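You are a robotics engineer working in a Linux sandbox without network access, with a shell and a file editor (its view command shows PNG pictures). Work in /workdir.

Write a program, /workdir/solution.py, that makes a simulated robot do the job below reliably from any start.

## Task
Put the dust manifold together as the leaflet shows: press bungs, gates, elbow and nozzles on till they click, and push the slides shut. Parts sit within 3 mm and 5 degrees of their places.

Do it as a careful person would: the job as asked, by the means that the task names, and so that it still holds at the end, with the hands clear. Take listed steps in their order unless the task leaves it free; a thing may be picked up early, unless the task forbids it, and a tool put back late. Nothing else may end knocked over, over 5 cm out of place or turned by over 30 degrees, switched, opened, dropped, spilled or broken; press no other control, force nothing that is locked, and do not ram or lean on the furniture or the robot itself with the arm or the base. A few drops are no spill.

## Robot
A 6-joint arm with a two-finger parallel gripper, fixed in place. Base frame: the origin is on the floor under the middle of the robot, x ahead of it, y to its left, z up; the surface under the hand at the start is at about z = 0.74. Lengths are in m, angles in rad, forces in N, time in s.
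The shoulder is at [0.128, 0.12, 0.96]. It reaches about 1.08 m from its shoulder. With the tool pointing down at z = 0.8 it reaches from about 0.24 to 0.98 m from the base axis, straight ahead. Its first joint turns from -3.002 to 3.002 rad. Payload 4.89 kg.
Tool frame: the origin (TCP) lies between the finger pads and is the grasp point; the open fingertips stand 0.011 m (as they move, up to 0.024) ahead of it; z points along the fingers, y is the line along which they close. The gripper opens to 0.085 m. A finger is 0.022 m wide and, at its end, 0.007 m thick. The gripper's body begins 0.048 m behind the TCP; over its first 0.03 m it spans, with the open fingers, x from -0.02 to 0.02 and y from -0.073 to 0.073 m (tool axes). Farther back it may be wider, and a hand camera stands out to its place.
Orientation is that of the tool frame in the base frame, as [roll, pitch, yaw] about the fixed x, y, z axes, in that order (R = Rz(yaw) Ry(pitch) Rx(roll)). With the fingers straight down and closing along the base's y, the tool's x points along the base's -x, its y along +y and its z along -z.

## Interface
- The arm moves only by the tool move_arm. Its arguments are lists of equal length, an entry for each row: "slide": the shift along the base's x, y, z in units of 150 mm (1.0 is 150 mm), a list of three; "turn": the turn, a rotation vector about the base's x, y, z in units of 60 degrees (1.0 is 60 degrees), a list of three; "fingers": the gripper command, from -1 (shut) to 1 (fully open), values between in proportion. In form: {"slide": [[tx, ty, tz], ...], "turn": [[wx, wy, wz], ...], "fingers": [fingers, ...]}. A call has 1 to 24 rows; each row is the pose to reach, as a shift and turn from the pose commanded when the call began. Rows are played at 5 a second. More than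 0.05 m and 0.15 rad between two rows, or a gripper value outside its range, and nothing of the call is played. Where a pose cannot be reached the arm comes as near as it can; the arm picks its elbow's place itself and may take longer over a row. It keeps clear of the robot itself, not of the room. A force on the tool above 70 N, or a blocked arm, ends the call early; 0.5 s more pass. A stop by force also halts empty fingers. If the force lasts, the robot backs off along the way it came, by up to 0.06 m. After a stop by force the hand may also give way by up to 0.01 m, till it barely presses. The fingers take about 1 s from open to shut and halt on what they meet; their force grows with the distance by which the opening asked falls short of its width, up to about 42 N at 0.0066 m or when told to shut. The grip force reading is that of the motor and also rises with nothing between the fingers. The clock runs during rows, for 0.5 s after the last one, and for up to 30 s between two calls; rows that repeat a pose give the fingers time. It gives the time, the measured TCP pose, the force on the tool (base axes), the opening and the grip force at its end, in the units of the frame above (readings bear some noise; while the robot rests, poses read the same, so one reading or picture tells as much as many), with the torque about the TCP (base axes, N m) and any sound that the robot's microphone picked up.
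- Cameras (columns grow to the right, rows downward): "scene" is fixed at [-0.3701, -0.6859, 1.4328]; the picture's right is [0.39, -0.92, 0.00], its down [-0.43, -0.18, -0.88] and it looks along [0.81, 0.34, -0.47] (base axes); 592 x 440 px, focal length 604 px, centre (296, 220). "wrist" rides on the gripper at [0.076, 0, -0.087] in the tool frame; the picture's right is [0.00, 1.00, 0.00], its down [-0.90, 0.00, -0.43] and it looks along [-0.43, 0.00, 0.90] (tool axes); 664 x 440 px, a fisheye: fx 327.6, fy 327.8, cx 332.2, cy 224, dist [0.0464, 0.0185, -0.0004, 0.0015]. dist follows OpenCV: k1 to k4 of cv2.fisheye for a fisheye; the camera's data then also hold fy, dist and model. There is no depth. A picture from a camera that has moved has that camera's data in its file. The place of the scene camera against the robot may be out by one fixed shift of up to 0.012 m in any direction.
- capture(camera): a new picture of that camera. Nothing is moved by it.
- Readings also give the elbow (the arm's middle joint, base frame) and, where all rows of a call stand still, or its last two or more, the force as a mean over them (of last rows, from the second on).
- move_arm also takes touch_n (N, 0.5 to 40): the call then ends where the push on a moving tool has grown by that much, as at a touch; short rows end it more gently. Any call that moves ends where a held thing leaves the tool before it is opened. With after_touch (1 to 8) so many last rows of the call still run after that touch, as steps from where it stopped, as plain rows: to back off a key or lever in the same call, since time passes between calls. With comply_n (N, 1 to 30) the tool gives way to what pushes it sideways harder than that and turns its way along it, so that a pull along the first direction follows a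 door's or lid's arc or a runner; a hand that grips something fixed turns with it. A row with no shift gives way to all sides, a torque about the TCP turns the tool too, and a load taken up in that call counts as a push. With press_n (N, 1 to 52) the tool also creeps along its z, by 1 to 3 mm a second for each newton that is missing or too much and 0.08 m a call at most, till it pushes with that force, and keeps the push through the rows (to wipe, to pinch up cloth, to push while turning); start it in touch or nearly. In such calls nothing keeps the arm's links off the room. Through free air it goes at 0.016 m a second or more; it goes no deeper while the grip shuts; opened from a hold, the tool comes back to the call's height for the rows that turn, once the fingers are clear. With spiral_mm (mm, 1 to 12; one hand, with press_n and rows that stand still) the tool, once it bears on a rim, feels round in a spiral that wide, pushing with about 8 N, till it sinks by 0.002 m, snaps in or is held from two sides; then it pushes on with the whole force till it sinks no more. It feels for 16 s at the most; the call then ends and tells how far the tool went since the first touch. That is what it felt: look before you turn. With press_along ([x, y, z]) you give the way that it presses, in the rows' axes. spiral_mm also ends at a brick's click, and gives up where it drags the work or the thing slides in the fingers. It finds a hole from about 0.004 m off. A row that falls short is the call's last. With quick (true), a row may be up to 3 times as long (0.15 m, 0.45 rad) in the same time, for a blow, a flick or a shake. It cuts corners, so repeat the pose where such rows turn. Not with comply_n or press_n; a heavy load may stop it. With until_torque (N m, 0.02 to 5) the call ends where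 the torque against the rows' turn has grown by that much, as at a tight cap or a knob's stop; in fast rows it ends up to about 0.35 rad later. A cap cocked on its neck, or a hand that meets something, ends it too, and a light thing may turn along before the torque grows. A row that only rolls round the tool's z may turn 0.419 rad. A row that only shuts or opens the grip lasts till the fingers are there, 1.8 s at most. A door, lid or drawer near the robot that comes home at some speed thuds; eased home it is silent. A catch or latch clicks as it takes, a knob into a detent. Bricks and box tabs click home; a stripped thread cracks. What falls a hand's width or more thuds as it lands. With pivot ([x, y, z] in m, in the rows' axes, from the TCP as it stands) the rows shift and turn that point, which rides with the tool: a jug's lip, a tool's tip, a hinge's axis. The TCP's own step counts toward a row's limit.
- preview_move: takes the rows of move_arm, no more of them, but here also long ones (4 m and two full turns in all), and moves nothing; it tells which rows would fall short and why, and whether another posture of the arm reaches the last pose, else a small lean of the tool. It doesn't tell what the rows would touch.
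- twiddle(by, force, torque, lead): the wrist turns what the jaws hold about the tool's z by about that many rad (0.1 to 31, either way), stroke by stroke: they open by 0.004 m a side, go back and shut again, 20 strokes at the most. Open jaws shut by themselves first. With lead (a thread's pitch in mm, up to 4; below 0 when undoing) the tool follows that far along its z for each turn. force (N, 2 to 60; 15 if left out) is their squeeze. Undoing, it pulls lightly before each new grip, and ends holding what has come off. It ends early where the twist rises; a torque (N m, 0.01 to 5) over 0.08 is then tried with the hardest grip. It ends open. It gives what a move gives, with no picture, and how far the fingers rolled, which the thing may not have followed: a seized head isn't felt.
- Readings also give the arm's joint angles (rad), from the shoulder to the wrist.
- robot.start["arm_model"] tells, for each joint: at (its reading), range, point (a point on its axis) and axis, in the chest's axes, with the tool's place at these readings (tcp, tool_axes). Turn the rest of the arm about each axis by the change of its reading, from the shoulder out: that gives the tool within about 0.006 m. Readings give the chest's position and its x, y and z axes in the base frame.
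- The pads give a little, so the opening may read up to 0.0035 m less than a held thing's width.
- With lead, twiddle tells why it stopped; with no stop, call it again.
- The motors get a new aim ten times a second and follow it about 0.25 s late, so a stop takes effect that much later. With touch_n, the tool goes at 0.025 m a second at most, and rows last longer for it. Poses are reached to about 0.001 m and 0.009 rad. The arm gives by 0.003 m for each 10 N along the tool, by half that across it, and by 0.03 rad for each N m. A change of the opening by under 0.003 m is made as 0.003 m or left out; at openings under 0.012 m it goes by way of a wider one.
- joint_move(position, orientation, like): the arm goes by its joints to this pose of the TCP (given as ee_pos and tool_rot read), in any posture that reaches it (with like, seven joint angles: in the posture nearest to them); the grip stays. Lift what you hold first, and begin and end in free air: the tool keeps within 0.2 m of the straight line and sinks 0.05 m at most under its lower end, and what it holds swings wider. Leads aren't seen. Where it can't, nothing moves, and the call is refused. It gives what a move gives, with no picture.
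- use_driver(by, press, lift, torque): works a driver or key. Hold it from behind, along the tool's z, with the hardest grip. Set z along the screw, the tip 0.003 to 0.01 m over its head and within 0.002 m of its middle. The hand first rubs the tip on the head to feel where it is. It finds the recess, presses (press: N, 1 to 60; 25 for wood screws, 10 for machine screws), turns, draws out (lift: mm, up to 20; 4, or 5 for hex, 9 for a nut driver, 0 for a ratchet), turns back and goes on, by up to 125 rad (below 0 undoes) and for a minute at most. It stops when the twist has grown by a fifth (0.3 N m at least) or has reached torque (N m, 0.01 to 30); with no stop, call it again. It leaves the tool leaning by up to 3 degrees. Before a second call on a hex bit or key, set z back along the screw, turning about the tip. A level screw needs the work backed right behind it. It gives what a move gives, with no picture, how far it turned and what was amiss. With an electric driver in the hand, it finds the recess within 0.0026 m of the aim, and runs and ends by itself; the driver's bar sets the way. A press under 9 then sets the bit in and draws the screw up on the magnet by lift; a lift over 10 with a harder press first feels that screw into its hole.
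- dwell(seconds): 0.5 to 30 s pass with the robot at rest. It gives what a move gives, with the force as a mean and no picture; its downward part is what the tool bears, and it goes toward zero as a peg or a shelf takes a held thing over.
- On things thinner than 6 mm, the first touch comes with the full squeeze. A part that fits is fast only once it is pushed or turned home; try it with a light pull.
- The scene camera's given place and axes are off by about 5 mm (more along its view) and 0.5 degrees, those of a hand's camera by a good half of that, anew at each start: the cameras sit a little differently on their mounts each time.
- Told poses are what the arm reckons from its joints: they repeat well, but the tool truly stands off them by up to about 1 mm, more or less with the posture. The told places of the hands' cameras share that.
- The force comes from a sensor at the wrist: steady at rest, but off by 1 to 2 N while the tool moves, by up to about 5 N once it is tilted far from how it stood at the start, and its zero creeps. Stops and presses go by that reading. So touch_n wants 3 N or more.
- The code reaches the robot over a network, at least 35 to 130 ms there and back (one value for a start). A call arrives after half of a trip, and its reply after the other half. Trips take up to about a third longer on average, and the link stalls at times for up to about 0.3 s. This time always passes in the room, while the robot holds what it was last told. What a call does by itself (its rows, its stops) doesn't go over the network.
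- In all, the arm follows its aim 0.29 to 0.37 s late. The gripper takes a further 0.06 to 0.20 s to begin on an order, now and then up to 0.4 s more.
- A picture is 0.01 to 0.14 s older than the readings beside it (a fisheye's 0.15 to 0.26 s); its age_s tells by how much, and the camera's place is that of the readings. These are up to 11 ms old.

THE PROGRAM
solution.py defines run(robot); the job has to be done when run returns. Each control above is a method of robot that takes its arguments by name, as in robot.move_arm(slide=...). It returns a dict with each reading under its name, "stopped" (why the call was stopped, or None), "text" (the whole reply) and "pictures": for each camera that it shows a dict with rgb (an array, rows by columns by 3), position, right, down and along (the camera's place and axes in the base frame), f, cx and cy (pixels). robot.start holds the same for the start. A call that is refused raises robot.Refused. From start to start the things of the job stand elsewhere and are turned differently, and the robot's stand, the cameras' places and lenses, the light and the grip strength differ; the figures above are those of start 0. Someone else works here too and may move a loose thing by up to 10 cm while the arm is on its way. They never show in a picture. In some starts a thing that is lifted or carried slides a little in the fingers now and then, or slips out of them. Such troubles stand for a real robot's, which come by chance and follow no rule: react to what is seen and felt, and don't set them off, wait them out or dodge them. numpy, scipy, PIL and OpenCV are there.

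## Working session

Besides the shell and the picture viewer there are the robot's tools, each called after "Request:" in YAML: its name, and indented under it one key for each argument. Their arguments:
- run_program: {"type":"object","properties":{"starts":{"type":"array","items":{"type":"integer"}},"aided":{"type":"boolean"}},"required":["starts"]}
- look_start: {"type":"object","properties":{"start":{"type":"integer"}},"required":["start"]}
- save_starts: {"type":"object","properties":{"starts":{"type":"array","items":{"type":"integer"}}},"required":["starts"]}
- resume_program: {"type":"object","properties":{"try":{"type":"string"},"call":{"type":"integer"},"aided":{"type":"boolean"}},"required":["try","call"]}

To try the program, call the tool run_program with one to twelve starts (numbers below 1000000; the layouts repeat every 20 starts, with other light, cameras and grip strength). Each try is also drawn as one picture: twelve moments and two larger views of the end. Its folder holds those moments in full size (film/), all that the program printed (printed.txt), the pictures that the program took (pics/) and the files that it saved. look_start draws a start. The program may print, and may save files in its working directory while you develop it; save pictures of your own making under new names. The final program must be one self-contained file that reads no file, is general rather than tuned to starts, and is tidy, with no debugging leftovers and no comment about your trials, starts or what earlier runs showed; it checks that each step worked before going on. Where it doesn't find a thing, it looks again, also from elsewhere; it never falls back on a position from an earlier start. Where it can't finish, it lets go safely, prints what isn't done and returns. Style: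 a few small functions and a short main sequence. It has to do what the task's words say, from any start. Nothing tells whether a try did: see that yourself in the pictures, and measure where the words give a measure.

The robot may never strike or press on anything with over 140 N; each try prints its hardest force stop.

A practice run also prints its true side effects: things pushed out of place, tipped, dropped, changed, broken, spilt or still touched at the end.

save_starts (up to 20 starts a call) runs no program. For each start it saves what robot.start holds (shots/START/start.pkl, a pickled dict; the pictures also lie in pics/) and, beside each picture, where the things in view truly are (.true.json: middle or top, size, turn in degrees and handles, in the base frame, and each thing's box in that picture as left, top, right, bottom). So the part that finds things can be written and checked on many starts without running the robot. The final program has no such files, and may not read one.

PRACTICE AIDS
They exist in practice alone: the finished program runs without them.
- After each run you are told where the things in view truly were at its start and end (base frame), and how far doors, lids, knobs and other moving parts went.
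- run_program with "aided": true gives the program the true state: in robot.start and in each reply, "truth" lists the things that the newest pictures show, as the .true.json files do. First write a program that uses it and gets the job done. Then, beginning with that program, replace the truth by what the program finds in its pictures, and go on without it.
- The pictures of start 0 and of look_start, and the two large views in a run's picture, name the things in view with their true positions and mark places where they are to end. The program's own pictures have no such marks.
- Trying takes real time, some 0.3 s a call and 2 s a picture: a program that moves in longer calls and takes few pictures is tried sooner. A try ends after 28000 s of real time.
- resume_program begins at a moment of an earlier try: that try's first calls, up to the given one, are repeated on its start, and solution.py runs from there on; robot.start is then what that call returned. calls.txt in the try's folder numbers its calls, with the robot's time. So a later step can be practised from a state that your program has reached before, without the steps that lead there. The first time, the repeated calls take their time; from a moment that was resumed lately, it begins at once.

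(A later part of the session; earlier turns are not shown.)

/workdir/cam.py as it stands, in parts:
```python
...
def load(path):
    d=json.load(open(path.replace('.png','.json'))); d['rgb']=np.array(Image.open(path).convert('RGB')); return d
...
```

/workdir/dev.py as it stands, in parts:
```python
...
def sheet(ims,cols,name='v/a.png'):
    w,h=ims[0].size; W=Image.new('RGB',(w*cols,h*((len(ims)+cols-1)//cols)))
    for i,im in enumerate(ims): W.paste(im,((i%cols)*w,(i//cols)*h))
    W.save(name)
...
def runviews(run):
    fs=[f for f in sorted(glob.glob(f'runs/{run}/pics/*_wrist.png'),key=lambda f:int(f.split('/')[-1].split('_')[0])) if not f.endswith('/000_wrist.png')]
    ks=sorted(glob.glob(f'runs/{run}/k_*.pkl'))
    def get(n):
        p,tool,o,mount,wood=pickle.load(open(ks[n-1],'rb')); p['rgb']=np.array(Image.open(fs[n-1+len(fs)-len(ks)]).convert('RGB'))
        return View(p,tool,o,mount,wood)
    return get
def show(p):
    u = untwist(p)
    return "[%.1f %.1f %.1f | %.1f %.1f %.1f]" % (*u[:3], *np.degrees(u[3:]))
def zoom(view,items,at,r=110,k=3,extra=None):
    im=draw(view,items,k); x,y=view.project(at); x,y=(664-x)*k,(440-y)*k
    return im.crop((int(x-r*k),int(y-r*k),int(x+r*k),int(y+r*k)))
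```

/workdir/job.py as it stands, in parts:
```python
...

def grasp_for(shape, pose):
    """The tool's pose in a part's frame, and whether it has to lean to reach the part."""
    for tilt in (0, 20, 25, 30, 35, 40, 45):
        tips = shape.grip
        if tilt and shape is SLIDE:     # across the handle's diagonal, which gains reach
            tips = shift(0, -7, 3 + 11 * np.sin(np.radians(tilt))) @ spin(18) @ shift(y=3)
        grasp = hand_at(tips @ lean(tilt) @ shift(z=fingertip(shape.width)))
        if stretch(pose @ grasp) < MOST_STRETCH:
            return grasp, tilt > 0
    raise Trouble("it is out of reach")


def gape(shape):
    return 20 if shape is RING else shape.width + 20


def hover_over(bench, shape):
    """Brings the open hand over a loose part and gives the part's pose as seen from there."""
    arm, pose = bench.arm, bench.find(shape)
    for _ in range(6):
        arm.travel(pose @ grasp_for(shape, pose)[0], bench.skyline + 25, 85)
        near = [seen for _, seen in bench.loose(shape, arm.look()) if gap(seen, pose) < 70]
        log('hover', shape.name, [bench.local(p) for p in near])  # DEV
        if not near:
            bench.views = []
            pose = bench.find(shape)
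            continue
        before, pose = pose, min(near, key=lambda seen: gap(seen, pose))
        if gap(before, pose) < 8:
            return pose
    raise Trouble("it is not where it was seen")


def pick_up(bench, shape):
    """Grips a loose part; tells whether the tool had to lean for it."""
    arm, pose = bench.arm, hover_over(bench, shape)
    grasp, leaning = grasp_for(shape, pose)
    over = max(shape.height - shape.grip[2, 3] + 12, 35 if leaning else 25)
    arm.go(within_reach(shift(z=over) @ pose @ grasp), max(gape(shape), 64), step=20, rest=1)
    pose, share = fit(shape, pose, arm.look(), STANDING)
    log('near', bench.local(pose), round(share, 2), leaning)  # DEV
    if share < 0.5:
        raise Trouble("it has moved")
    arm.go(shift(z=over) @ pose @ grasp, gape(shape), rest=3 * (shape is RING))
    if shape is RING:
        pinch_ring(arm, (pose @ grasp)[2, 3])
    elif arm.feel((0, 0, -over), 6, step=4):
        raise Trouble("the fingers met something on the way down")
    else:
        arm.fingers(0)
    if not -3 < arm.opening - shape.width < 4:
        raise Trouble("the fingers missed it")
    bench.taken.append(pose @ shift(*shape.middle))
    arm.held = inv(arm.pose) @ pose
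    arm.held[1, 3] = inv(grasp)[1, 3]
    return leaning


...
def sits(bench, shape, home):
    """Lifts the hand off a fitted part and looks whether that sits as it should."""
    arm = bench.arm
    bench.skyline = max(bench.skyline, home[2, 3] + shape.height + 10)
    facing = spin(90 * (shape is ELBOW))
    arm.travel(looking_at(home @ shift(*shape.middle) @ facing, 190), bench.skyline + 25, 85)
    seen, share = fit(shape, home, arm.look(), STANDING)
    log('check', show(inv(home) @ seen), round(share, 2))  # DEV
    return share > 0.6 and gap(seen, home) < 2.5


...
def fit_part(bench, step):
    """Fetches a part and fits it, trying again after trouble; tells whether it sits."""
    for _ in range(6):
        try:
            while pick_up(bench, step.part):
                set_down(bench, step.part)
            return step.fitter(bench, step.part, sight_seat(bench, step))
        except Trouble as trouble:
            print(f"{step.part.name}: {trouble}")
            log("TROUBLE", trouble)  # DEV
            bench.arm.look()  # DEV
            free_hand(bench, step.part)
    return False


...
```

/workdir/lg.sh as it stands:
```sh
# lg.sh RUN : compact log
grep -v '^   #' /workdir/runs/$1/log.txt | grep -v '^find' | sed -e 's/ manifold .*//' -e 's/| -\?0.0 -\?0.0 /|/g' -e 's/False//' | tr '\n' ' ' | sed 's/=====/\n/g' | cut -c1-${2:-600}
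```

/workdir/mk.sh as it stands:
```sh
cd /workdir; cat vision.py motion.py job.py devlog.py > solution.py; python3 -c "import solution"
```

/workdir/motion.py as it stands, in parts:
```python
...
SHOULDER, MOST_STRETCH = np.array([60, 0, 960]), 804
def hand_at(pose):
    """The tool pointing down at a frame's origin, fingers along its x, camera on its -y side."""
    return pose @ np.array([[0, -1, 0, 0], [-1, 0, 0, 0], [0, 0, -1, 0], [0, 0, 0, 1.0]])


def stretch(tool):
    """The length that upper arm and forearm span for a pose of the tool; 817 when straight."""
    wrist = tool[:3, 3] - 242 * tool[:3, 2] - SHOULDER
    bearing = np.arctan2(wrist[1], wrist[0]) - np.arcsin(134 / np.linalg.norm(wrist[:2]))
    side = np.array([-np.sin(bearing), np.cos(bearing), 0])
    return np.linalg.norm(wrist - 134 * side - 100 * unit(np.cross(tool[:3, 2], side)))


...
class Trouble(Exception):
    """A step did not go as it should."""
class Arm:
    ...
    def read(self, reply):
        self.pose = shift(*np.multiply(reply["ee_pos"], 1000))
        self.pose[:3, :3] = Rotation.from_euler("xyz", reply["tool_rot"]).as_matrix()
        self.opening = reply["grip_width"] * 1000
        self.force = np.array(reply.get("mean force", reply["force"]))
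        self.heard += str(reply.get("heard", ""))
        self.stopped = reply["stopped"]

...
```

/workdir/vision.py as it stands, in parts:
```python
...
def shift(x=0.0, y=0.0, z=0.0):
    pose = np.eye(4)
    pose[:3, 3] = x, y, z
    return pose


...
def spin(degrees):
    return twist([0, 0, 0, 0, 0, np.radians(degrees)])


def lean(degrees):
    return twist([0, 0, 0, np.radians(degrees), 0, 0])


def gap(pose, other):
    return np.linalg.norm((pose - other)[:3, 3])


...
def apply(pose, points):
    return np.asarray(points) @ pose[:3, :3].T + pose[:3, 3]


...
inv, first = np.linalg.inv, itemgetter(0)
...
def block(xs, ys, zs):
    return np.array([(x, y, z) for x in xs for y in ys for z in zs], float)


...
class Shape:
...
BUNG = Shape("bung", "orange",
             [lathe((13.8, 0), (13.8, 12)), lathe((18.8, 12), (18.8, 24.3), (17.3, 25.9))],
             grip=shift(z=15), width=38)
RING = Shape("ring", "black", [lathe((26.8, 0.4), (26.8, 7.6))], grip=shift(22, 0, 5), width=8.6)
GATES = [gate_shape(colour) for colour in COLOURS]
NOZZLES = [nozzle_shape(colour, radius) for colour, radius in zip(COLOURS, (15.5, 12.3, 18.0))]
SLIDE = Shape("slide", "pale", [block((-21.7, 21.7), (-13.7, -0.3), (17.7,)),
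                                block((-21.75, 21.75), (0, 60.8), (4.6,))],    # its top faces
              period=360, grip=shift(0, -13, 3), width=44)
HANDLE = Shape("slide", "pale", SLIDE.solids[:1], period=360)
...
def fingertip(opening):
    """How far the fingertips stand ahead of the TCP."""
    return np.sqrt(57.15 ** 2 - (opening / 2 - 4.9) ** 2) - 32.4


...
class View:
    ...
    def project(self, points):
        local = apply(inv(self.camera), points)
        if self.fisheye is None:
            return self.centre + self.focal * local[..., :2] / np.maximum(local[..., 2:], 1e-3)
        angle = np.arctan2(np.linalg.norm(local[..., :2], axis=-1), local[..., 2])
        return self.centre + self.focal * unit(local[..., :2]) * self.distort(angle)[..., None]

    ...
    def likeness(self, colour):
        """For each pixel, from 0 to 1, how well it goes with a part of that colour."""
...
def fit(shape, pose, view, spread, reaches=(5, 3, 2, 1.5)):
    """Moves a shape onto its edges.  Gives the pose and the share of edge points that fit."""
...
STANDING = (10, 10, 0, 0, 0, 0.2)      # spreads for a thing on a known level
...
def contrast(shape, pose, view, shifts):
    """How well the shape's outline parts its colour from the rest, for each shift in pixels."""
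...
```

```bash
cd /workdir; cat dev.py; grep -B1 '^check' runs/018_start13/log.txt | tail -15; ls runs/018_start13/pics | tail -3
```

```text
import pickle,time
from PIL import Image, ImageDraw
exec(open('vision.py').read()+open('motion.py').read())
KIT=[(BUNG,335,45,0),(BUNG,335,-30,0)]+[(RING,x,0,0) for x in SPIGOT_XS]+[(GATES[0],-245,70,0),(GATES[1],-245,-20,0),(GATES[2],-245,160,0),(ELBOW,335,150,-90)]+[(SLIDE,-335,v-23.5,0) for v in(-57,48,153)]+[(NOZZLES[0],245,160,0),(NOZZLES[1],245,80,0),(NOZZLES[2],245,0,0)]
def survey(s):
    m,mount,wood,out=pickle.load(open(f'runs/011_start{s}/survey.pkl','rb'))
    return m,[View(p,t,o,mount,wood) for p,t,o in out]
def kit(m): return [(sh,m@shift(u,v-96,-50)@spin(a)) for sh,u,v,a in KIT]
def draw(view,items,k=2,gain=1.0):
    im=Image.fromarray(np.uint8(np.clip(view.rgb*gain*(0.6+0.4*view.clear[...,None]),0,255))).resize((664*k,440*k),Image.BICUBIC); d=ImageDraw.Draw(im)
    for sh,pose in items:
        pts=np.vstack([outline(sh,apply(inv(pose),view.camera[:3,3]))[0]]+sh.bores)
        for x,y in (view.project(apply(pose,pts))+.5)*k: d.point((x,y),fill=(0,255,0))
    return im.rotate(180)
def sheet(ims,cols,name='v/a.png'):
    w,h=ims[0].size; W=Image.new('RGB',(w*cols,h*((len(ims)+cols-1)//cols)))
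    for i,im in enumerate(ims): W.paste(im,((i%cols)*w,(i//cols)*h))
    W.save(name)
import glob,json
def runviews(run):
    fs=[f for f in sorted(glob.glob(f'runs/{run}/pics/*_wrist.png'),key=lambda f:int(f.split('/')[-1].split('_')[0])) if not f.endswith('/000_wrist.png')]
    ks=sorted(glob.glob(f'runs/{run}/k_*.pkl'))
    def get(n):
        p,tool,o,mount,wood=pickle.load(open(ks[n-1],'rb')); p['rgb']=np.array(Image.open(fs[n-1+len(fs)-len(ks)]).convert('RGB'))
        return View(p,tool,o,mount,wood)
    return get
def show(p):
    u = untwist(p)
    return "[%.1f %.1f %.1f | %.1f %.1f %.1f]" % (*u[:3], *np.degrees(u[3:]))
def zoom(view,items,at,r=110,k=3,extra=None):
    im=draw(view,items,k); x,y=view.project(at); x,y=(664-x)*k,(440-y)*k
    return im.crop((int(x-r*k),int(y-r*k),int(x+r*k),int(y+r*k)))
--
   #258 pic 62
check [0.5 0.4 0.0 | 0.0 0.0 -0.8] 0.62
--
   #296 pic 67
check [-0.2 -0.2 0.0 | 0.0 0.0 -0.0] 0.58
--
   #304 pic 68
check [-0.4 0.5 0.0 | 0.0 0.0 1.5] 0.76
--
   #348 pic 73
check [0.5 0.3 0.0 | 0.0 0.0 1.4] 0.49
--
   #356 pic 74
check [0.4 0.2 0.0 | 0.0 0.0 -0.6] 0.6
392_wrist.png
401_wrist.json
401_wrist.png
```

```bash
cd /workdir; python3 - <<'E'
import json,glob
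d=json.load(open(sorted(glob.glob('shots/4/pics/*scene*.true.json'))[0]))
print(type(d))
print(json.dumps(d)[:1500])
E
cat t2.py | head -40
```

```text
<class 'dict'>
{"time_s": 0.0, "things": [{"name": "sealing ring", "centre": [0.86, -0.158, 0.763], "size": [0.054, 0.054, 0.008], "yaw": -135.0, "tilt": 0, "foot_top_z": [0.759, 0.767], "box": [228, 246, 256, 263]}, {"name": "sealing ring", "centre": [0.8, -0.218, 0.763], "size": [0.054, 0.054, 0.008], "yaw": -135.0, "tilt": 0, "foot_top_z": [0.759, 0.767], "box": [256, 262, 287, 281]}, {"name": "sealing ring", "centre": [0.741, -0.277, 0.763], "size": [0.054, 0.054, 0.008], "yaw": -135.0, "tilt": 0, "foot_top_z": [0.759, 0.767], "box": [288, 280, 320, 300]}, {"name": "sealing ring", "centre": [0.682, -0.337, 0.763], "size": [0.054, 0.054, 0.008], "yaw": -135.0, "tilt": 0, "foot_top_z": [0.759, 0.767], "box": [324, 299, 358, 322]}, {"name": "gate slide", "centre": [1.116, -0.119, 0.768], "size": [0.044, 0.075, 0.018], "yaw": -135.0, "tilt": 0, "foot_top_z": [0.759, 0.777], "box": [218, 193, 248, 204]}, {"name": "gate slide", "centre": [1.042, -0.045, 0.768], "size": [0.044, 0.075, 0.018], "yaw": -135.0, "tilt": 0, "foot_top_z": [0.759, 0.777], "box": [178, 205, 213, 218]}, {"name": "gate slide", "centre": [0.968, 0.029, 0.768], "size": [0.044, 0.075, 0.018], "yaw": -135.0, "tilt": 0, "foot_top_z": [0.759, 0.777], "box": [135, 219, 176, 238]}, {"name": "red gate", "centre": [0.993, -0.124, 0.779], "size": [0.056, 0.056, 0.04], "yaw": -135.0, "tilt": 0, "foot_top_z": [0.759, 0.799], "box": [213, 200, 251, 233]}, {"name": "red hose nozzle", "centre": [0.711, -0.534, 0.789], "size": [0.05, 0.0
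exec(open('vision.py').read()+open('motion.py').read())
import pickle
def stretch(tool):
    wrist = tool[:3,3] - 242*tool[:3,2] - [60,0,960]
    b = np.arctan2(wrist[1],wrist[0]) - np.arcsin(134/np.linalg.norm(wrist[:2]))
    side=np.array([-np.sin(b),np.cos(b),0])
    return np.linalg.norm(wrist-134*side-100*unit(np.cross(tool[:3,2],side)))
for s in (0,7,15,18):
    m,mount,wood,out=pickle.load(open(f'runs/011_start{s}/survey.pkl','rb'))
    want=[looking_at(m@shift(x,y,-50),d) for x,y,d in [(-270,-50,330),(0,-50,330),(270,-50,330),(290,-70,210),(290,30,210),(0,-96,190),(-290,-110,190),(-290,10,190)]]
    print(s,[(round(stretch(w)),round(stretch(o[1]),1),round(gap(w,o[1]),1),np.degrees(np.linalg.norm(untwist(inv(w)@o[1])[3:])).round(1)) for w,o in zip(want,out)])
def lean(d): return twist([0,0,0,np.radians(d),0,0])
for name,o in (('4',(838.4,-315.5)),('15',(838.4,-245)),('2',(803,-280)),('18',(767.5,-386))):
    m=shift(*o,809.3)@spin(-135)
    for part,p,back in (('far slide',(-335,153-96-30,-41),22),('mid slide',(-335,48-96-30,-41),22),('ygate',(-245,64,-25),15),('rgate',(-245,-26,-25),15),('rspig gate',(-126,0,33),15),('rnoz',(-126,0,75),20)):
        print(name,part,[(t,round(stretch(hand_at(m@shift(*p)@lean(t))@shift(z=-back)))) for t in (0,10,20,30,35,40,45,50)])
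```

```bash
cd /workdir; cat > t9.py <<'E'
exec(open('dev.py').read())
g=runviews('018_start13')
m,*_=pickle.load(open('runs/018_start13/state_304.pkl','rb'))
ims=[]
for n,x in ((62,-126),(67,-42),(73,42),(74,42)):
    v=g(n); home=m@shift(x,-30,8.3+18.3)
    p,s=fit(HANDLE,home,v,STANDING)
    ims.append(zoom(v,[(HANDLE,p)],apply(home,HANDLE.middle),r=70,k=3))
sheet(ims,4)
# layouts
import numpy as np
for s in range(20):
    d=json.load(open(sorted(glob.glob(f'shots/{s}/pics/*scene*.true.json'))[0]))
    r=[t['centre'] for t in d['things'] if t['name']=='sealing ring']
    mm=[t for t in d['things'] if 'manifold' in t['name']]
    print(s,len(r),np.round(np.mean(r,0)*1000),[t['centre'] for t in mm])
E
python3 t9.py
```

```text
0 4 [ 629. -248.  763.] []
1 4 [ 594. -212.  763.] []
2 4 [ 735. -212.  763.] []
3 4 [ 594. -283.  763.] []
4 4 [ 771. -248.  763.] []
5 4 [ 594. -212.  763.] []
6 4 [ 771. -248.  763.] []
7 4 [ 665. -283.  763.] []
8 4 [ 629. -248.  763.] []
9 4 [ 735. -142.  763.] []
10 4 [ 594. -212.  763.] []
11 4 [ 700. -248.  763.] []
12 4 [ 629. -177.  763.] []
13 4 [ 558. -177.  763.] []
14 4 [ 735. -142.  763.] []
15 4 [ 771. -177.  763.] []
16 4 [ 559. -177.  763.] []
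17 4 [ 559. -177.  763.] []
18 4 [ 700. -318.  763.] []
19 4 [ 594. -212.  763.] []
```

View /workdir/v/a.png

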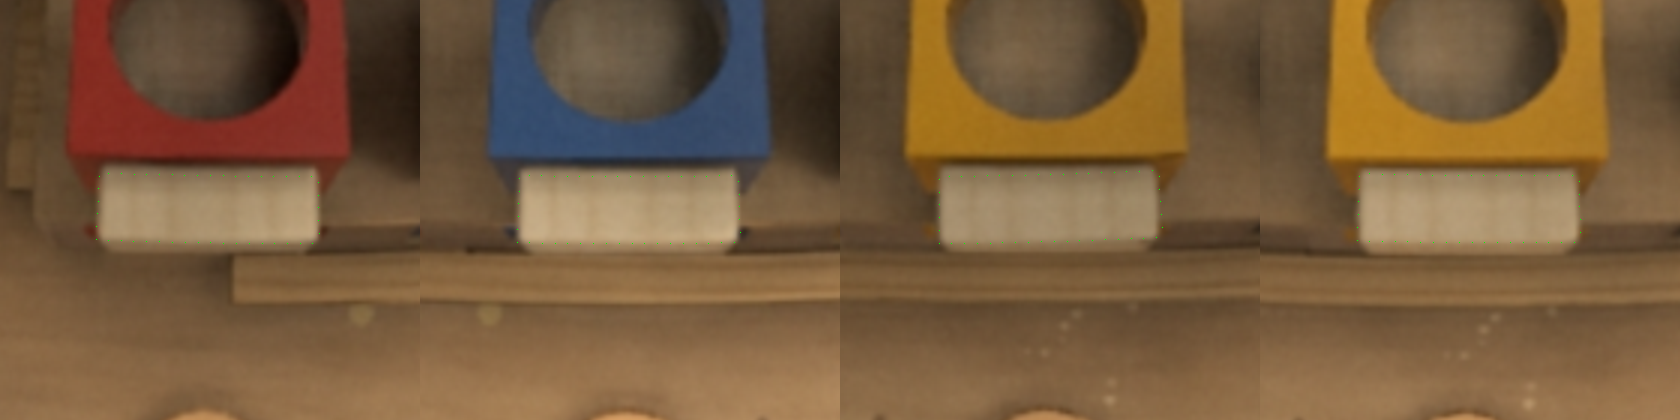

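```bash
cd /workdir; cat > t9.py <<'E'
exec(open('dev.py').read())
g=runviews('018_start13')
m,*_=pickle.load(open('runs/018_start13/state_304.pkl','rb'))
ims=[]
H2=Shape("slide", "pale", [block((-21.7, 21.7), (-13.7, -0.3), (0.5,17.7))], period=360)
for n,x in ((62,-126),(67,-42),(68,-42),(73,42),(74,42)):
    v=g(n); home=m@shift(x,-30,8.3+18.3)
    for H in (HANDLE,H2):
        p,s=fit(H,home,v,STANDING); print(n,show(inv(home)@p),round(s,2),round(contrast(H,p,v,np.zeros((1,2)))[0],2),end='   ')
    print()
    im=Image.fromarray(np.uint8(v.likeness('pale')*255)).resize((664*3,440*3)).rotate(180); x,y=v.project(apply(home,HANDLE.middle)); x,y=(664-x)*3,(440-y)*3
    ims.append(im.crop((int(x-150),int(y-150),int(x+150),int(y+150))).convert('RGB'))
sheet(ims,5)
for name,o in (('4',(771,-248)),('15',(771,-177)),('18',(700,-318)),('2',(735,-212)),('9',(735,-142))):
    m=shift(*o,809.3)@spin(-135)@shift(0,96)
    for sh,p,up in ((BUNG,(-84,57,-12),18),(BUNG,(0,57,-12),18),(RING,(-126,0,0),25),(GATES[0],(-126,0,8.3),18),(NOZZLES[0],(-126,0,35.3),18),(NOZZLES[1],(-42,0,35.3),18),(NOZZLES[0],(245,64,-50),45)):
        print(name,sh.name,p,[(t,round(stretch(m@shift(*p)@shift(z=up)@hand_at(sh.grip@lean(t)@shift(z=fingertip(sh.width)))))) for t in (0,5,10,15)])
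E
python3 t9.py
```

```text
62 [0.0 0.1 0.0 | 0.0 0.0 -0.7] 0.6 0.91   62 [0.0 1.8 0.0 | 0.0 0.0 -1.0] 0.92 0.86   
67 [-0.1 -0.2 0.0 | 0.0 0.0 0.1] 0.58 0.88   67 [-0.3 1.4 0.0 | 0.0 0.0 0.5] 0.81 0.98   
68 [-0.3 0.5 0.0 | 0.0 0.0 1.7] 0.76 0.96   68 [-0.2 1.3 0.0 | 0.0 0.0 -1.0] 0.71 0.96   
73 [0.1 0.3 0.0 | 0.0 0.0 1.3] 0.49 0.96   73 [-0.2 2.1 0.0 | 0.0 0.0 0.1] 0.92 0.93   
74 [0.1 0.0 0.0 | 0.0 0.0 -0.6] 0.6 0.97   74 [-0.1 1.3 0.0 | 0.0 0.0 -0.3] 0.62 0.95   
4 bung (-84, 57, -12) [(0, 829), (5, 807), (10, 786), (15, 766)]
4 bung (0, 57, -12) [(0, 795), (5, 772), (10, 750), (15, 729)]
4 ring (-126, 0, 0) [(0, 790), (5, 768), (10, 747), (15, 727)]
4 red gate (-126, 0, 8.3) [(0, 803), (5, 782), (10, 762), (15, 742)]
4 red nozzle (-126, 0, 35.3) [(0, 811), (5, 789), (10, 768), (15, 748)]
4 blue nozzle (-42, 0, 35.3) [(0, 772), (5, 750), (10, 728), (15, 706)]
4 red nozzle (245, 64, -50) [(0, 744), (5, 720), (10, 696), (15, 673)]
15 bung (-84, 57, -12) [(0, 809), (5, 788), (10, 767), (15, 748)]
15 bung (0, 57, -12) [(0, 769), (5, 747), (10, 726), (15, 705)]
15 ring (-126, 0, 0) [(0, 773), (5, 753), (10, 733), (15, 714)]
15 red gate (-126, 0, 8.3) [(0, 788), (5, 768), (10, 749), (15, 730)]
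15 red nozzle (-126, 0, 35.3) [(0, 796), (5, 775), (10, 755), (15, 736)]
15 blue nozzle (-42, 0, 35.3) [(0, 752), (5, 730), (10, 709), (15, 688)]
15 red nozzle (245, 64, -50) [(0, 701), (5, 677), (10, 653), (15, 630)]
18 bung (-84, 57, -12) [(0, 788), (5, 766), (10, 744), (15, 722)]
18 bung (0, 57, -12) [(0, 763), (5, 739), (10, 716), (15, 694)]
18 ring (-126, 0, 0) [(0, 745), (5, 723), (10, 701), (15, 679)]
18 red gate (-126, 0, 8.3) [(0, 757), (5, 735), (10, 713), (15, 692)]
18 red nozzle (-126, 0, 35.3) [(0, 765), (5, 742), (10, 720), (15, 699)]
18 blue nozzle (-42, 0, 35.3) [(0, 734), (5, 711), (10, 688), (15, 665)]
18 red nozzle (245, 64, -50) [(0, 739), (5, 715), (10, 691), (15, 668)]
2 bung (-84, 57, -12) [(0, 784), (5, 762), (10, 741), (15, 721)]
2 bung (0, 57, -12) [(0, 748), (5, 725), (10, 703), (15, 683)]
2 ring (-126, 0, 0) [(0, 746), (5, 725), (10, 704), (15, 684)]
2 red gate (-126, 0, 8.3) [(0, 760), (5, 739), (10, 719), (15, 700)]
2 red nozzle (-126, 0, 35.3) [(0, 768), (5, 747), (10, 726), (15, 706)]
2 blue nozzle (-42, 0, 35.3) [(0, 728), (5, 705), (10, 683), (15, 662)]
2 red nozzle (245, 64, -50) [(0, 694), (5, 669), (10, 645), (15, 622)]
9 bung (-84, 57, -12) [(0, 766), (5, 745), (10, 725), (15, 706)]
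9 bung (0, 57, -12) [(0, 724), (5, 702), (10, 681), (15, 661)]
9 ring (-126, 0, 0) [(0, 732), (5, 711), (10, 692), (15, 673)]
9 red gate (-126, 0, 8.3) [(0, 747), (5, 728), (10, 709), (15, 690)]
9 red nozzle (-126, 0, 35.3) [(0, 755), (5, 735), (10, 716), (15, 697)]
9 blue nozzle (-42, 0, 35.3) [(0, 709), (5, 688), (10, 667), (15, 647)]
9 red nozzle (245, 64, -50) [(0, 652), (5, 627), (10, 604), (15, 581)]
```

View /workdir/v/a.png

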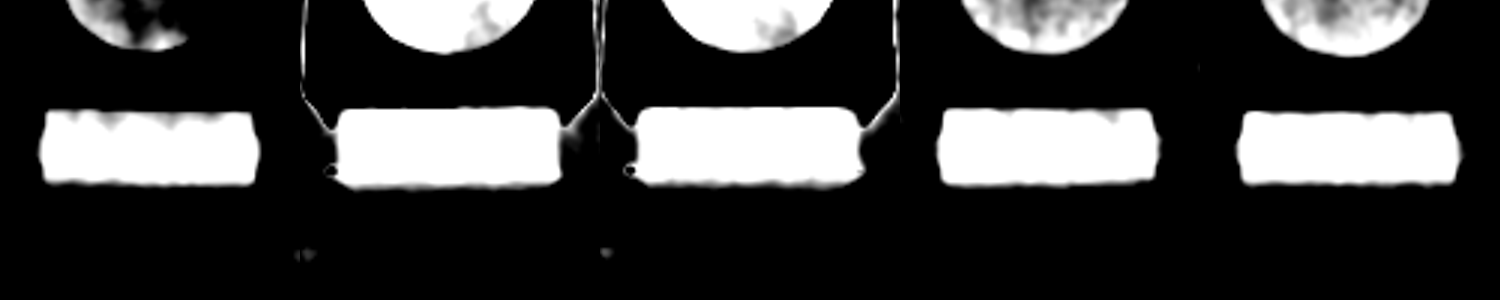

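```bash
cd /workdir; python3 - <<'E'
s=open('job.py').read()
old=s[s.index('def grasp_for'):s.index('def gape')]
new='''def grasp_for(shape, pose, home):
    """The tool's pose in a part's frame, leant as little as the reach to part and seat allows.

    Also tells whether the part can be fitted in that grasp."""
    for tilt in (0, 5, 10, 20, 25, 30, 35, 40, 45):
        tips = shape.grip
        if tilt and shape is SLIDE:     # across the handle's diagonal, which gains reach
            tips = shift(0, -7, 3) @ spin(18) @ shift(y=3)
        tips = shift(z=11 * np.sin(np.radians(tilt))) @ tips @ lean(tilt)
        grasp = hand_at(tips @ shift(z=fingertip(shape.width)))
        if max(stretch(pose @ grasp), stretch(shift(z=25) @ home @ grasp)) < MOST_STRETCH:
            return grasp, tilt <= (0 if shape is SLIDE else 10)
    raise Trouble("it is out of reach")


'''
s=s.replace(old,new)
s=s.replace('def hover_over(bench, shape):','def hover_over(bench, shape, home):').replace('grasp_for(shape, pose)[0]','grasp_for(shape, pose, home)[0]')
s=s.replace('''def pick_up(bench, shape):
    """Grips a loose part; tells whether the tool had to lean for it."""
    arm, pose = bench.arm, hover_over(bench, shape)
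    grasp, leaning = grasp_for(shape, pose)
    over = max(shape.height - shape.grip[2, 3] + 12, 35 if leaning else 25)''','''def pick_up(bench, shape, home):
    """Grips a loose part; tells whether it can be fitted in that grasp."""
    arm, pose = bench.arm, hover_over(bench, shape, home)
    grasp, ready = grasp_for(shape, pose, home)
    over = max(shape.height - shape.grip[2, 3] + 12, 25 if ready else 35)''')
s=s.replace("round(share, 2), leaning)","round(share, 2), '' if ready else 'FETCH')").replace("    return leaning\n","    return ready\n")
s=s.replace('''            while pick_up(bench, step.part):''','''            while not pick_up(bench, step.part, bench.manifold @ step.seat_at @ step.part_at):''')
s=s.replace("return share > 0.6 and gap(seen, home) < 2.5","return share > (0.35 if shape is HANDLE else 0.6) and gap(seen, home) < 2.5")
open('job.py','w').write(s)
E
sh mk.sh
```

```text
(no output)
```

Request:
run_program:
  starts: [4,13,2,15]

```text
start 4: the program ran to its end; ended at 724 s after 446 calls; force stops 0; side effects: none; picture: runs/019_start4/film.png
truly, at the start (base frame, m): sealing ring middle [0.86, -0.158, 0.763], turned -135.0 degrees; sealing ring middle [0.8, -0.218, 0.763], turned -135.0 degrees; sealing ring middle [0.741, -0.277, 0.763], turned -135.0 degrees; sealing ring middle [0.682, -0.337, 0.763], turned -135.0 degrees; gate slide middle [1.116, -0.119, 0.768], turned -135.0 degrees; gate slide middle [1.042, -0.045, 0.768], turned -135.0 degrees; gate slide middle [0.968, 0.029, 0.768], turned -135.0 degrees; red gate middle [0.993, -0.124, 0.779], turned -135.0 degrees; red hose nozzle middle [0.711, -0.534, 0.789], turned -135.0 degrees; blue gate middle [0.93, -0.06, 0.779], turned -135.0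 degrees; blue hose nozzle middle [0.654, -0.477, 0.789], turned -135.0 degrees; yellow gate middle [1.057, -0.187, 0.779], turned -135.0 degrees; yellow hose nozzle middle [0.598, -0.421, 0.789], turned -135.0 degrees; pipe elbow middle [0.634, -0.585, 0.797], turned 135.0 degrees; bung middle [0.566, -0.516, 0.772], turned -135.0 degrees; bung middle [0.513, -0.463, 0.772], turned -135.0 degrees
truly, at the end (base frame, m): sealing ring middle [0.749, -0.405, 0.813], turned -134.0 degrees; sealing ring middle [0.809, -0.346, 0.813], turned -132.0 degrees; sealing ring middle [0.868, -0.286, 0.813], turned -133.0 degrees; sealing ring middle [0.927, -0.227, 0.813], turned -129.0 degrees; gate slide middle [0.804, -0.341, 0.844], turned -135.0 degrees; gate slide middle [0.864, -0.281, 0.844], turned -135.0 degrees; gate slide middle [0.923, -0.221, 0.844], turned -135.0 degrees; red gate middle [0.927, -0.226, 0.838], turned -135.0 degrees; red hose nozzle middle [0.927, -0.226, 0.874], turned -135.0 degrees; blue gate middle [0.868, -0.286, 0.838], turned -135.0 degrees; blue hose nozzle middle [0.868, -0.286, 0.874], turned -134.0 degrees; yellow gate middle [0.809, -0.345, 0.838], turned -135.0 degrees; yellow hose nozzle middle [0.809, -0.345, 0.874], turned -135.0 degrees; pipe elbow middle [0.744, -0.41, 0.855], turned -135.0 degrees; bung middle [0.879, -0.356, 0.811], turned -135.0 degrees; bung middle [0.938, -0.296, 0.811], turned -140.0 degrees
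bung: it has moved
done

start 13: the program ran to its end; ended at 706 s after 456 calls; force stops 0; side effects: none; picture: runs/019_start13/film.png
truly, at the start (base frame, m): sealing ring middle [0.648, -0.088, 0.763], turned -135.0 degrees; sealing ring middle [0.588, -0.147, 0.763], turned -135.0 degrees; sealing ring middle [0.529, -0.207, 0.763], turned -135.0 degrees; sealing ring middle [0.469, -0.266, 0.763], turned -135.0 degrees; gate slide middle [0.904, -0.049, 0.768], turned -135.0 degrees; gate slide middle [0.83, 0.026, 0.768], turned -135.0 degrees; gate slide middle [0.756, 0.1, 0.768], turned -135.0 degrees; red gate middle [0.781, -0.053, 0.779], turned -135.0 degrees; red hose nozzle middle [0.498, -0.463, 0.789], turned -135.0 degrees; blue gate middle [0.718, 0.01, 0.779], turned -135.0 degrees; blue hose nozzle middle [0.442, -0.407, 0.789], turned -135.0 degrees; yellow gate middle [0.845, -0.117, 0.779], turned -135.0 degrees; yellow hose nozzle middle [0.385, -0.35, 0.789], turned -135.0 degrees; pipe elbow middle [0.422, -0.514, 0.797], turned 135.0 degrees; bung middle [0.353, -0.446, 0.772], turned -135.0 degrees; bung middle [0.3, -0.393, 0.772], turned -135.0 degrees
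truly, at the end (base frame, m): sealing ring middle [0.538, -0.334, 0.813], turned -142.0 degrees; sealing ring middle [0.716, -0.156, 0.813], turned -138.0 degrees; gate slide middle [0.652, -0.211, 0.844], turned -135.0 degrees; gate slide middle [0.712, -0.152, 0.844], turned -135.0 degrees; gate slide middle [0.593, -0.27, 0.844], turned -135.0 degrees; red gate middle [0.716, -0.156, 0.838], turned -135.0 degrees; red hose nozzle middle [0.716, -0.156, 0.874], turned -135.0 degrees; blue gate middle [0.657, -0.216, 0.838], turned -135.0 degrees; blue hose nozzle middle [0.657, -0.216, 0.874], turned -136.0 degrees; yellow gate middle [0.597, -0.275, 0.838], turned -135.0 degrees; yellow hose nozzle middle [0.597, -0.275, 0.874], turned -136.0 degrees; pipe elbow middle [0.532, -0.339, 0.855], turned -135.0 degrees; bung middle [0.727, -0.226, 0.811], turned -135.0 degrees; bung middle [0.667, -0.286, 0.811], turned -135.0 degrees; manifold box middle [0.644, -0.262, 0.795], turned -135.0 degrees; dust manifold kit board middle [0.594, -0.212, 0.754], turned -135.0 degrees
bung: it does not enter its seat
done

start 2: the program ran to its end; ended at 1041 s after 683 calls; force stops 0; side effects: none; picture: runs/019_start2/film.png
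truly, at the start (base frame, m): sealing ring middle [0.824, -0.123, 0.763], turned -135.0 degrees; sealing ring middle [0.765, -0.182, 0.763], turned -135.0 degrees; sealing ring middle [0.706, -0.242, 0.763], turned -135.0 degrees; sealing ring middle [0.646, -0.301, 0.763], turned -135.0 degrees; gate slide middle [1.081, -0.084, 0.768], turned -135.0 degrees; gate slide middle [1.007, -0.01, 0.768], turned -135.0 degrees; gate slide middle [0.932, 0.065, 0.768], turned -135.0 degrees; red gate middle [0.958, -0.088, 0.779], turned -135.0 degrees; red hose nozzle middle [0.675, -0.499, 0.789], turned -135.0 degrees; blue gate middle [0.894, -0.025, 0.779], turned -135.0 degrees; blue hose nozzle middle [0.619, -0.442, 0.789], turned -135.0 degrees; yellow gate middle [1.022, -0.152, 0.779], turned -135.0 degrees; yellow hose nozzle middle [0.562, -0.385, 0.789], turned -135.0 degrees; pipe elbow middle [0.599, -0.55, 0.797], turned 135.0 degrees; bung middle [0.53, -0.481, 0.772], turned -135.0 degrees; bung middle [0.477, -0.428, 0.772], turned -135.0 degrees
truly, at the end (base frame, m): sealing ring middle [0.714, -0.37, 0.813], turned -141.0 degrees; sealing ring middle [0.774, -0.311, 0.813], turned -135.0 degrees; sealing ring middle [0.892, -0.192, 0.813], turned -138.0 degrees; gate slide middle [0.769, -0.307, 0.844], turned -135.0 degrees; gate slide middle [0.828, -0.247, 0.844], turned -135.0 degrees; gate slide middle [0.888, -0.187, 0.844], turned -135.0 degrees; red gate middle [0.892, -0.192, 0.838], turned -135.0 degrees; red hose nozzle middle [0.892, -0.192, 0.874], turned -135.0 degrees; blue gate middle [0.833, -0.252, 0.838], turned -135.0 degrees; blue hose nozzle middle [0.833, -0.252, 0.874], turned -135.0 degrees; yellow gate middle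 [0.774, -0.311, 0.838], turned -135.0 degrees; yellow hose nozzle middle [0.774, -0.311, 0.874], turned -135.0 degrees; pipe elbow middle [0.709, -0.376, 0.855], turned -135.0 degrees; bung middle [0.844, -0.322, 0.811], turned -136.0 degrees; bung middle [0.903, -0.262, 0.811], turned -135.0 degrees; manifold box middle [0.82, -0.298, 0.795], turned -135.0 degrees
bung: it does not enter its seat
bung: it does not enter its seat
bung: it does not enter its seat
bung: it does not enter its seat
done

start 15: the program ran to its end; ended at 740 s after 492 calls; force stops 0; side effects: none; picture: runs/019_start15/film.png
truly, at the start (base frame, m): sealing ring middle [0.86, -0.088, 0.763], turned -135.0 degrees; sealing ring middle [0.8, -0.147, 0.763], turned -135.0 degrees; sealing ring middle [0.741, -0.207, 0.763], turned -135.0 degrees; sealing ring middle [0.682, -0.266, 0.763], turned -135.0 degrees; gate slide middle [1.116, -0.049, 0.768], turned -135.0 degrees; gate slide middle [1.042, 0.026, 0.768], turned -135.0 degrees; gate slide middle [0.968, 0.1, 0.768], turned -135.0 degrees; red gate middle [0.993, -0.053, 0.779], turned -135.0 degrees; red hose nozzle middle [0.711, -0.463, 0.789], turned -135.0 degrees; blue gate middle [0.93, 0.01, 0.779], turned -135.0 degrees; blue hose nozzle middle [0.654, -0.407, 0.789], turned -135.0 degrees; yellow gate middle [1.057, -0.117, 0.779], turned -135.0 degrees; yellow hose nozzle middle [0.597, -0.35, 0.789], turned -135.0 degrees; pipe elbow middle [0.634, -0.514, 0.797], turned 135.0 degrees; bung middle [0.566, -0.446, 0.772], turned -135.0 degrees; bung middle [0.513, -0.393, 0.772], turned -135.0 degrees
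truly, at the end (base frame, m): sealing ring middle [0.751, -0.335, 0.813], turned -130.0 degrees; sealing ring middle [0.81, -0.276, 0.813], turned -132.0 degrees; sealing ring middle [0.869, -0.216, 0.813], turned -135.0 degrees; sealing ring middle [0.928, -0.156, 0.813], turned -135.0 degrees; gate slide middle [0.805, -0.271, 0.844], turned -135.0 degrees; gate slide middle [0.865, -0.211, 0.844], turned -135.0 degrees; gate slide middle [0.924, -0.152, 0.844], turned -135.0 degrees; red gate middle [0.928, -0.156, 0.838], turned -135.0 degrees; red hose nozzle middle [0.928, -0.156, 0.874], turned -135.0 degrees; blue gate middle [0.869, -0.216, 0.838], turned -135.0 degrees; blue hose nozzle middle [0.654, -0.407, 0.789], turned -135.0 degrees; yellow gate middle [0.81, -0.275, 0.838], turned -135.0 degrees; yellow hose nozzle middle [0.597, -0.35, 0.789], turned -135.0 degrees; pipe elbow middle [0.745, -0.34, 0.855], turned -135.0 degrees; bung middle [0.88, -0.286, 0.811], turned -146.0 degrees; bung middle [0.939, -0.226, 0.811], turned -136.0 degrees
bung: it has moved
red gate: the arm stopped in row 5: the held thing left the tool; the commanded pose is now the measured one
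slide: it does not enter its slot
NOT DONE red nozzle
```

```bash
cd /workdir; sh lg.sh 019_start2 1800 | sed -n 2,3p; echo; sh lg.sh 019_start13 900 | sed -n 2,3p; echo;  sh lg.sh 019_start15 900 | sed -n '2,3p;8p;12,15p'
```

```text
 bung call 12 hover bung ['[335.6 -124.5 -50.0 |0.0]'] near [335.5 -124.1 -50.0 |0.0] 1.0  held [-0.8 -0.0 -0.1 | 0.3 -0.1 -0.0] 0.85 seat [-0.0 0.1 0.0 |-0.0] 1.0 held [-0.1 0.2 -0.2 | 0.4 -0.0 0.0] 0.75 bears 0 0 [0.1 0.3 9.6 | -0.2 -0.1 0.0] bears 0 1 [0.2 1.5 10.6 | -0.2 -0.1 0.0] bears 0 -1 [0.2 -0.8 10.1 | -0.2 -0.0 0.0] bears 1 0 [0.5 -0.1 10.6 | -0.2 -0.0 0.0] bears -1 0 [-0.9 0.5 9.8 | -0.2 -0.1 0.0] bears 1 1 [1.0 1.7 10.9 | -0.2 -0.1 0.0] bears -1 1 [-1.2 1.2 10.5 | -0.2 -0.1 0.0] bears 1 -1 [1.3 -0.5 11.4 | 0.0 -0.2 -0.1] bears -1 -1 [-0.4 -0.6 0.9 | 0.0 -0.2 -0.1] pressed 16 [-0.5 -0.5 0.8 | 0.4 -0.0 0.0]  pressed 22 [-0.5 -0.4 -0.3 | 0.3 0.1 -0.0] snap check [-0.3 -0.1 0.0 |-0.0] 0.98 
 bung call 56 hover bung ['[335.0 -49.4 -50.0 |0.0]'] near [334.8 -49.3 -50.0 |0.0] 0.96  held [-0.7 0.1 -0.0 | 0.7 -0.2 0.0] 0.8 seat [0.1 0.3 0.0 |-0.0] 1.0 held [-0.2 0.2 -0.2 | 0.4 -0.0 0.0] 0.7 bears 0 0 [0.0 0.3 10.0 | 0.1 0.1 -0.1] bears 0 1 [0.1 1.5 10.4 | 0.1 0.1 -0.1] bears 0 -1 [-0.1 0.1 9.7 | 0.1 0.1 -0.1] bears 1 0 [0.6 0.7 11.1 | 0.1 0.1 -0.1] bears -1 0 [-0.7 0.6 9.4 | 0.1 0.1 -0.1] bears 1 1 [2.0 1.6 12.0 | 0.1 0.1 -0.1] bears -1 1 [-0.9 1.6 10.4 | 0.1 0.1 -0.1] bears 1 -1 [1.0 -0.3 11.0 | 0.1 0.2 -0.1] bears -1 -1 [-0.9 -0.5 9.8 | 0.1 0.1 -0.1] bears 0 2 [0.5 2.3 11.3 | 0.1 0.1 -0.1] bears 0 -2 [0.1 -1.9 11.4 | 0.1 0.1 -0.1] TROUBLE it does not enter its seat hover bung ['[-167.6 -162.1 -50.0 |0.0]'] near [-168.1 -162.3 -50.0 |0.0] 1.0  held [-0.8 0.6 -0.0 | 0.9 -0.0 0.0] 0.8 seat [-0.3 -0.2 0.0 |-0.0] 1.0 held [0.2 0.7 -1.7 |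 0.8 -0.0 0.0] 0.88 bears 0 0 [0.5 0.7 8.7 | -0.1 0.2 -0.0] bears 0 1 [0.4 1.8 9.1 | -0.1 0.2 -0.0] bears 0 -1 [0.8 -0.9 9.9 | -0.1 0.2 -0.0] bears 1 0 [1.4 0.1 10.0 | -0.1 0.1 -0.0] bears -1 0 [-0.4 0.4 8.6 | -0.1 0.1 -0.0] bears 1 1 [1.2 1.9 9.4 | -0.1 0.2 -0.0] bears -1 1 [-0.2 1.6 8.7 | -0.1 0.1 -0.0] bears 1 -1 [1.7 -1.3 9.9 | -0.1 0.2 -0.0] bears -1 -1 [-0.6 -1.3 9.6 | -0.1 0.2 -0.0] bears 0 2 [0.7 2.0 9.1 | -0.2 0.2 -0.0] bears 0 -2 [0.6 -2.0 9.9 | -0.1 0.2 -0.0] TROUBLE it does not enter its seat hover bung ['[-82.6 -162.3 -50.0 |0.0]'] near [-82.9 -162.4 -50.0 |0.0] 1.0  held [-0.8 0.3 0.0 | 1.1 -0.1 0.0] 0.82 seat [-0.1 -0.2 0.0 |-0.0] 1.0 held [0.0 0.2 -0.2 | 0.2 -0.1 0.0] 0.78 bears 0 0 [0.7 0.5 10.4 | 0.3 0.1 -0.0] bears 0 1 [0.6 1.5 10.3 | 0.3 0.1 -0.0] bears 0 -1 [0.8 -0.3 10.3 | 0.3 0.1 -0.0] bears 1 0 [1.5 0.5 11.2 | 0.3 0.1 -0.0] bears -1 0 [-0.3 0.3 10.3 | 0.3 0.1 -0.0] bears 1 1 [1.9 1.4 11.8 | 0.3 0.1 -0.0] bea

 bung call 12 hover bung ['[334.3 -126.4 -50.0 |-0.0]'] near [334.1 -126.2 -50.0 |-0.0] 1.0  held [0.3 0.2 0.1 | 0.6 -0.1 0.0] 0.7 seat [-0.1 -0.0 0.0 |0.0] 1.0 held [0.2 0.0 -0.2 | 0.1 -0.1 -0.0] 0.72 bears 0 0 [0.6 0.2 10.1 | 0.3 -0.2 0.0] bears 0 1 [0.5 0.8 9.4 | 0.2 -0.2 0.0] bears 0 -1 [-0.0 -0.7 11.0 | 0.2 -0.2 0.0] bears 1 0 [0.5 0.3 10.7 | 0.2 -0.2 0.0] bears -1 0 [-0.8 0.1 11.0 | 0.2 -0.2 0.0] bears 1 1 [0.5 1.2 10.6 | 0.2 -0.2 0.0] bears -1 1 [-0.7 1.3 10.8 | 0.2 -0.2 0.0] bears 1 -1 [1.7 -1.5 11.6 | 0.2 -0.2 0.0] bears -1 -1 [-1.4 -1.4 11.8 | 0.2 -0.2 0.0] bears 0 2 [0.3 1.9 10.9 | 0.2 -0.2 0.0] bears 0 -2 [0.2 -2.7 11.7 | 0.2 -0.2 0.0] TROUBLE it does not enter its seat hover bung ['[334.4 -51.7 -50.0 |-0.0]'] near [334.6 -51.1 -50.0 |-0.0] 0.88  held [0.1 0.3 0.1 | 0.5 -0.1 0.0] 0.72 seat [-0.4 0.0 0.0 |0.0] 1.0 held [0.3 -0.1 -0.3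 |-0.0] 0.8 bears 0 0 [0.3 0.2 1.3 | 0.1 0.1
 bung call 94 hover bung ['[-167.9 -162.8 -50.0 |-0.0]'] near [-167.9 -162.4 -50.0 |-0.0] 1.0  held [0.5 0.5 -0.1 | 0.4 -0.1 0.0] 0.7 seat [0.5 -0.3 0.0 |0.0] 1.0 held [-0.3 0.1 -0.1 | 0.3 -0.1 -0.0] 0.78 bears 0 0 [-0.5 0.5 1.0 | 0.4 0.1 -0.0] pressed 16 [-0.5 0.8 1.0 | 0.7 0.1 -0.0]  pressed 22 [-0.5 0.6 0.0 | 0.4 0.0 -0.0] snap check [-0.3 0.5 0.0 |0.0] 1.0 

 bung call 15 hover bung ['[334.8 -126.5 -50.0 |-0.0]'] near [334.7 -127.2 -50.0 |-0.0] 0.37  TROUBLE it has moved hover bung ['[285.8 -166.7 -50.0 |-0.0]'] near [285.3 -166.6 -50.0 |-0.0] 0.86  held [0.0 1.2 -1.1 | 1.2 -0.1 0.0] 0.72 seat [0.1 -0.2 0.0 |-0.0] 1.0 held [0.0 0.3 0.1 | 0.7 -0.1 0.0] 0.9 bears 0 0 [0.1 -0.6 10.9 | 0.3 0.0 -0.1] bears 0 1 [-1.0 1.6 1.0 | 0.5 0.2 -0.1] pressed 16 [-0.9 1.6 0.9 | 0.4 0.2 -0.1]  pressed 22 [-0.7 1.3 -0.7 | 0.5 0.2 -0.1] snap check [-0.7 0.3 0.0 |-0.0] 0.94 
 bung call 60 hover bung ['[334.7 -51.2 -50.0 |-0.0]'] near [334.2 -51.1 -50.0 |-0.0] 0.96  held [-0.5 1.4 -1.8 | 1.3 0.2 -0.0] 0.85 seat [-0.3 0.3 0.0 |-0.0] 1.0 held [0.3 0.0 0.4 | 0.7 0.0 -0.0] 0.88 bears 0 0 [-0.2 0.9 8.7 | 0.1 -0.1 0.0] bears 0 1 [-0.0 1.1 9.7 | 0.0 -0.1 -0.1] bears 0 -1 [-0.1 -1.3 10.4 | 0.0 -0.1 -0.1] bears 1 0 [0.8 -0.1 10.1 |0.0] bears -1 0 [-1.0 0.1 9.6 | 0.0 -0.1 -0.1] bears 1 1 [0.2 0.9 8.9 | 0.0 -0.1 -0.1] bears -1 1 [-0.8 0.6 0.0 |-0.1] pressed 16 [-0.6 0.8 -0.3 | 0.4 -0.1 -0.1]  pressed 22 [-0.8 1.3 -1.8 | 0.5 0.2 -0.0] snap check [-0.3 0.2 0.0 |-0.0] 1.0 
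 red gate call 174 hover red gate ['[-244.7 -26.4 -50.0 |-0.1]'] near [-244.7 -26.0 -50.0 |-0.0] 0.99  TROUBLE the arm stopped in row 5: the held thing left the tool; the commanded pose is now the measured one hover red gate ['[-245.4 -25.6 -50.0 |-0.2]'] near [-245.4 -25.7 -50.0 |-0.0] 0.97  held [0.2 0.3 -3.9 | -0.2 -0.1 -0.1] 0.96 seat [-0.2 0.1 0.0 |-0.0] 0.96 held [-0.3 -0.5 0.1 | -0.1 0.0 0.1] 0.89 bears 0 0 [-0.1 0.2 0.7 | 0.0 0.1 -0.1] pressed 16 [-0.1 0.1 0.7 | 0.0 0.1 -0.1]  pressed 22 [0.0 -0.0 -0.2 | 0.2 0.1 -0.1] snap check [0.4 -0.3 0.0 |-0.2] 0.97 
 slide call 294 hover slide ['[-334.6 -176.3 -50.0 |0.0]'] near [-335.4 -176.2 -50.0 |-0.1] 0.83  held [0.1 0.7 0.3 | 0.3 -0.2 0.3] 0.72 seat [-0.8 0.8 0.0 |0.1] 0.97 held [0.2 -1.1 -0.2 | 0.2 0.4 -0.2] 0.9 probe 0 0 [0.4 -50.6 -0.7 | -0.2 0.2 -0.3]  fed [0.3 -29.0 -0.3 | -0.2 0.2 -0.3] [-0.7058925   0.42628134  0.5       ]  pushed [ -0.1 -24.3  28.6]  check [0.9 -0.5 0.0 |0.5] 0.58 
 slide call 320 hover slide ['[-333.8 -71.6 -50.0 |0.0]'] near [-333.6 -71.4 -50.0 |0.3] 0.83 FETCH hover slide ['[-168.0 -185.5 -50.0 |-0.0]'] near [-168.3 -185.6 -50.0 |-0.0] 0.88  held [-0.2 -0.3 0.1 | 0.2 -0.0 0.0] 0.78 seat [0.4 -0.1 0.0 |0.5] 0.96 held [-0.3 0.8 0.0 | 0.0 2.7 -0.3] 0.82 probe 0 0 [0.1 -57.9 -0.4 | 0.0 0.2 -0.5]  probe 0 1 [0.1 -57.5 -0.2 | -0.3 0.3 -0.4]  probe 0 -1 [0.4 -58.6 -1.2 | -0.2 0.2 -0.4]  probe 1 0 [0.8 -58.2 -0.7 | -0.3 0.2 -0.4]  probe -1 0 [-1.1 -58.1 -0.6 | -0.2 0.2 -0.4]  probe 1 1 [0.4 -57.8 0.1 | -0.5 0.3 -0.2]  probe -1 1 [-0.3 -57.4 0.2 | -0.2 0.0 -0.2]  probe 1 -1 [0.8 -58.8 -1.7 | -0.2 0.0 -0.2]  probe -1 -1 [-1.1 -58.8 -2.0 | -0.2 0.0 -0.2]  probe 0 2 [-0.1 -57.7 0.8 | -0.5 0.1 -0.3]  probe 0 -2 [-0.4 -58.8 -2.6 | 0.2 0.1 -0.3]  TROUBLE it does not enter its slot hover slide ['[-167.4 -184.7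 -50.0 |-0.0]'] near [-168.4 -185.7 -50.0 |-0.2] 0.8
 slide call 429 hover slide ['[-334.0 33.8 -50.0 |0.1]'] near [-334.1 34.4 -50.0 |0.4] 0.64 FETCH hover slide ['[-83.2 -186.4 -50.0 |-0.1]'] near [-84.0 -186.3 -50.0 |-0.4] 0.91  held [-0.2 -0.7 0.3 | 0.4 -0.2 0.3] 0.85 seat [0.5 -0.0 0.0 |0.3] 0.98 held [0.0 -0.1 -0.1 | -0.2 0.2 -0.5] 0.9 probe 0 0 [-0.3 -51.0 -0.5 | 0.0 0.2 -0.0]  fed [-0.5 -28.8 -0.7 | 0.0 0.1 -0.1] [-0.42143012  0.56779983  0.7       ]  pushed [  0.1 -23.9  28.5]  check [0.2 1.1 0.0 |-0.1] 0.58 
 red nozzle call 470 hover red nozzle ['[245.6 63.0 -50.0 |-0.0]'] near [245.0 63.5 -50.0 |-0.0] 0.79  held [0.2 -0.2 -0.0 | 0.4 -1.4 -0.0] 0.88 seat [0.0 0.2 0.0 |0.2] 0.89 held [0.5 -0.0 -0.0 | 0.2 -0.6 0.0] 0.79 bears 0 0 [-0.3 -0.1 1.9 | 0.1 0.2 -0.2] pressed 16 [-0.3 0.0 1.9 | 0.2 0.2 -0.2]  pressed 22 [-0.8 0.1 -0.7 | 0.5 0.0 -0.2] snap check [-0.4 0.5 0.0 |-0.0] 0.54 
```

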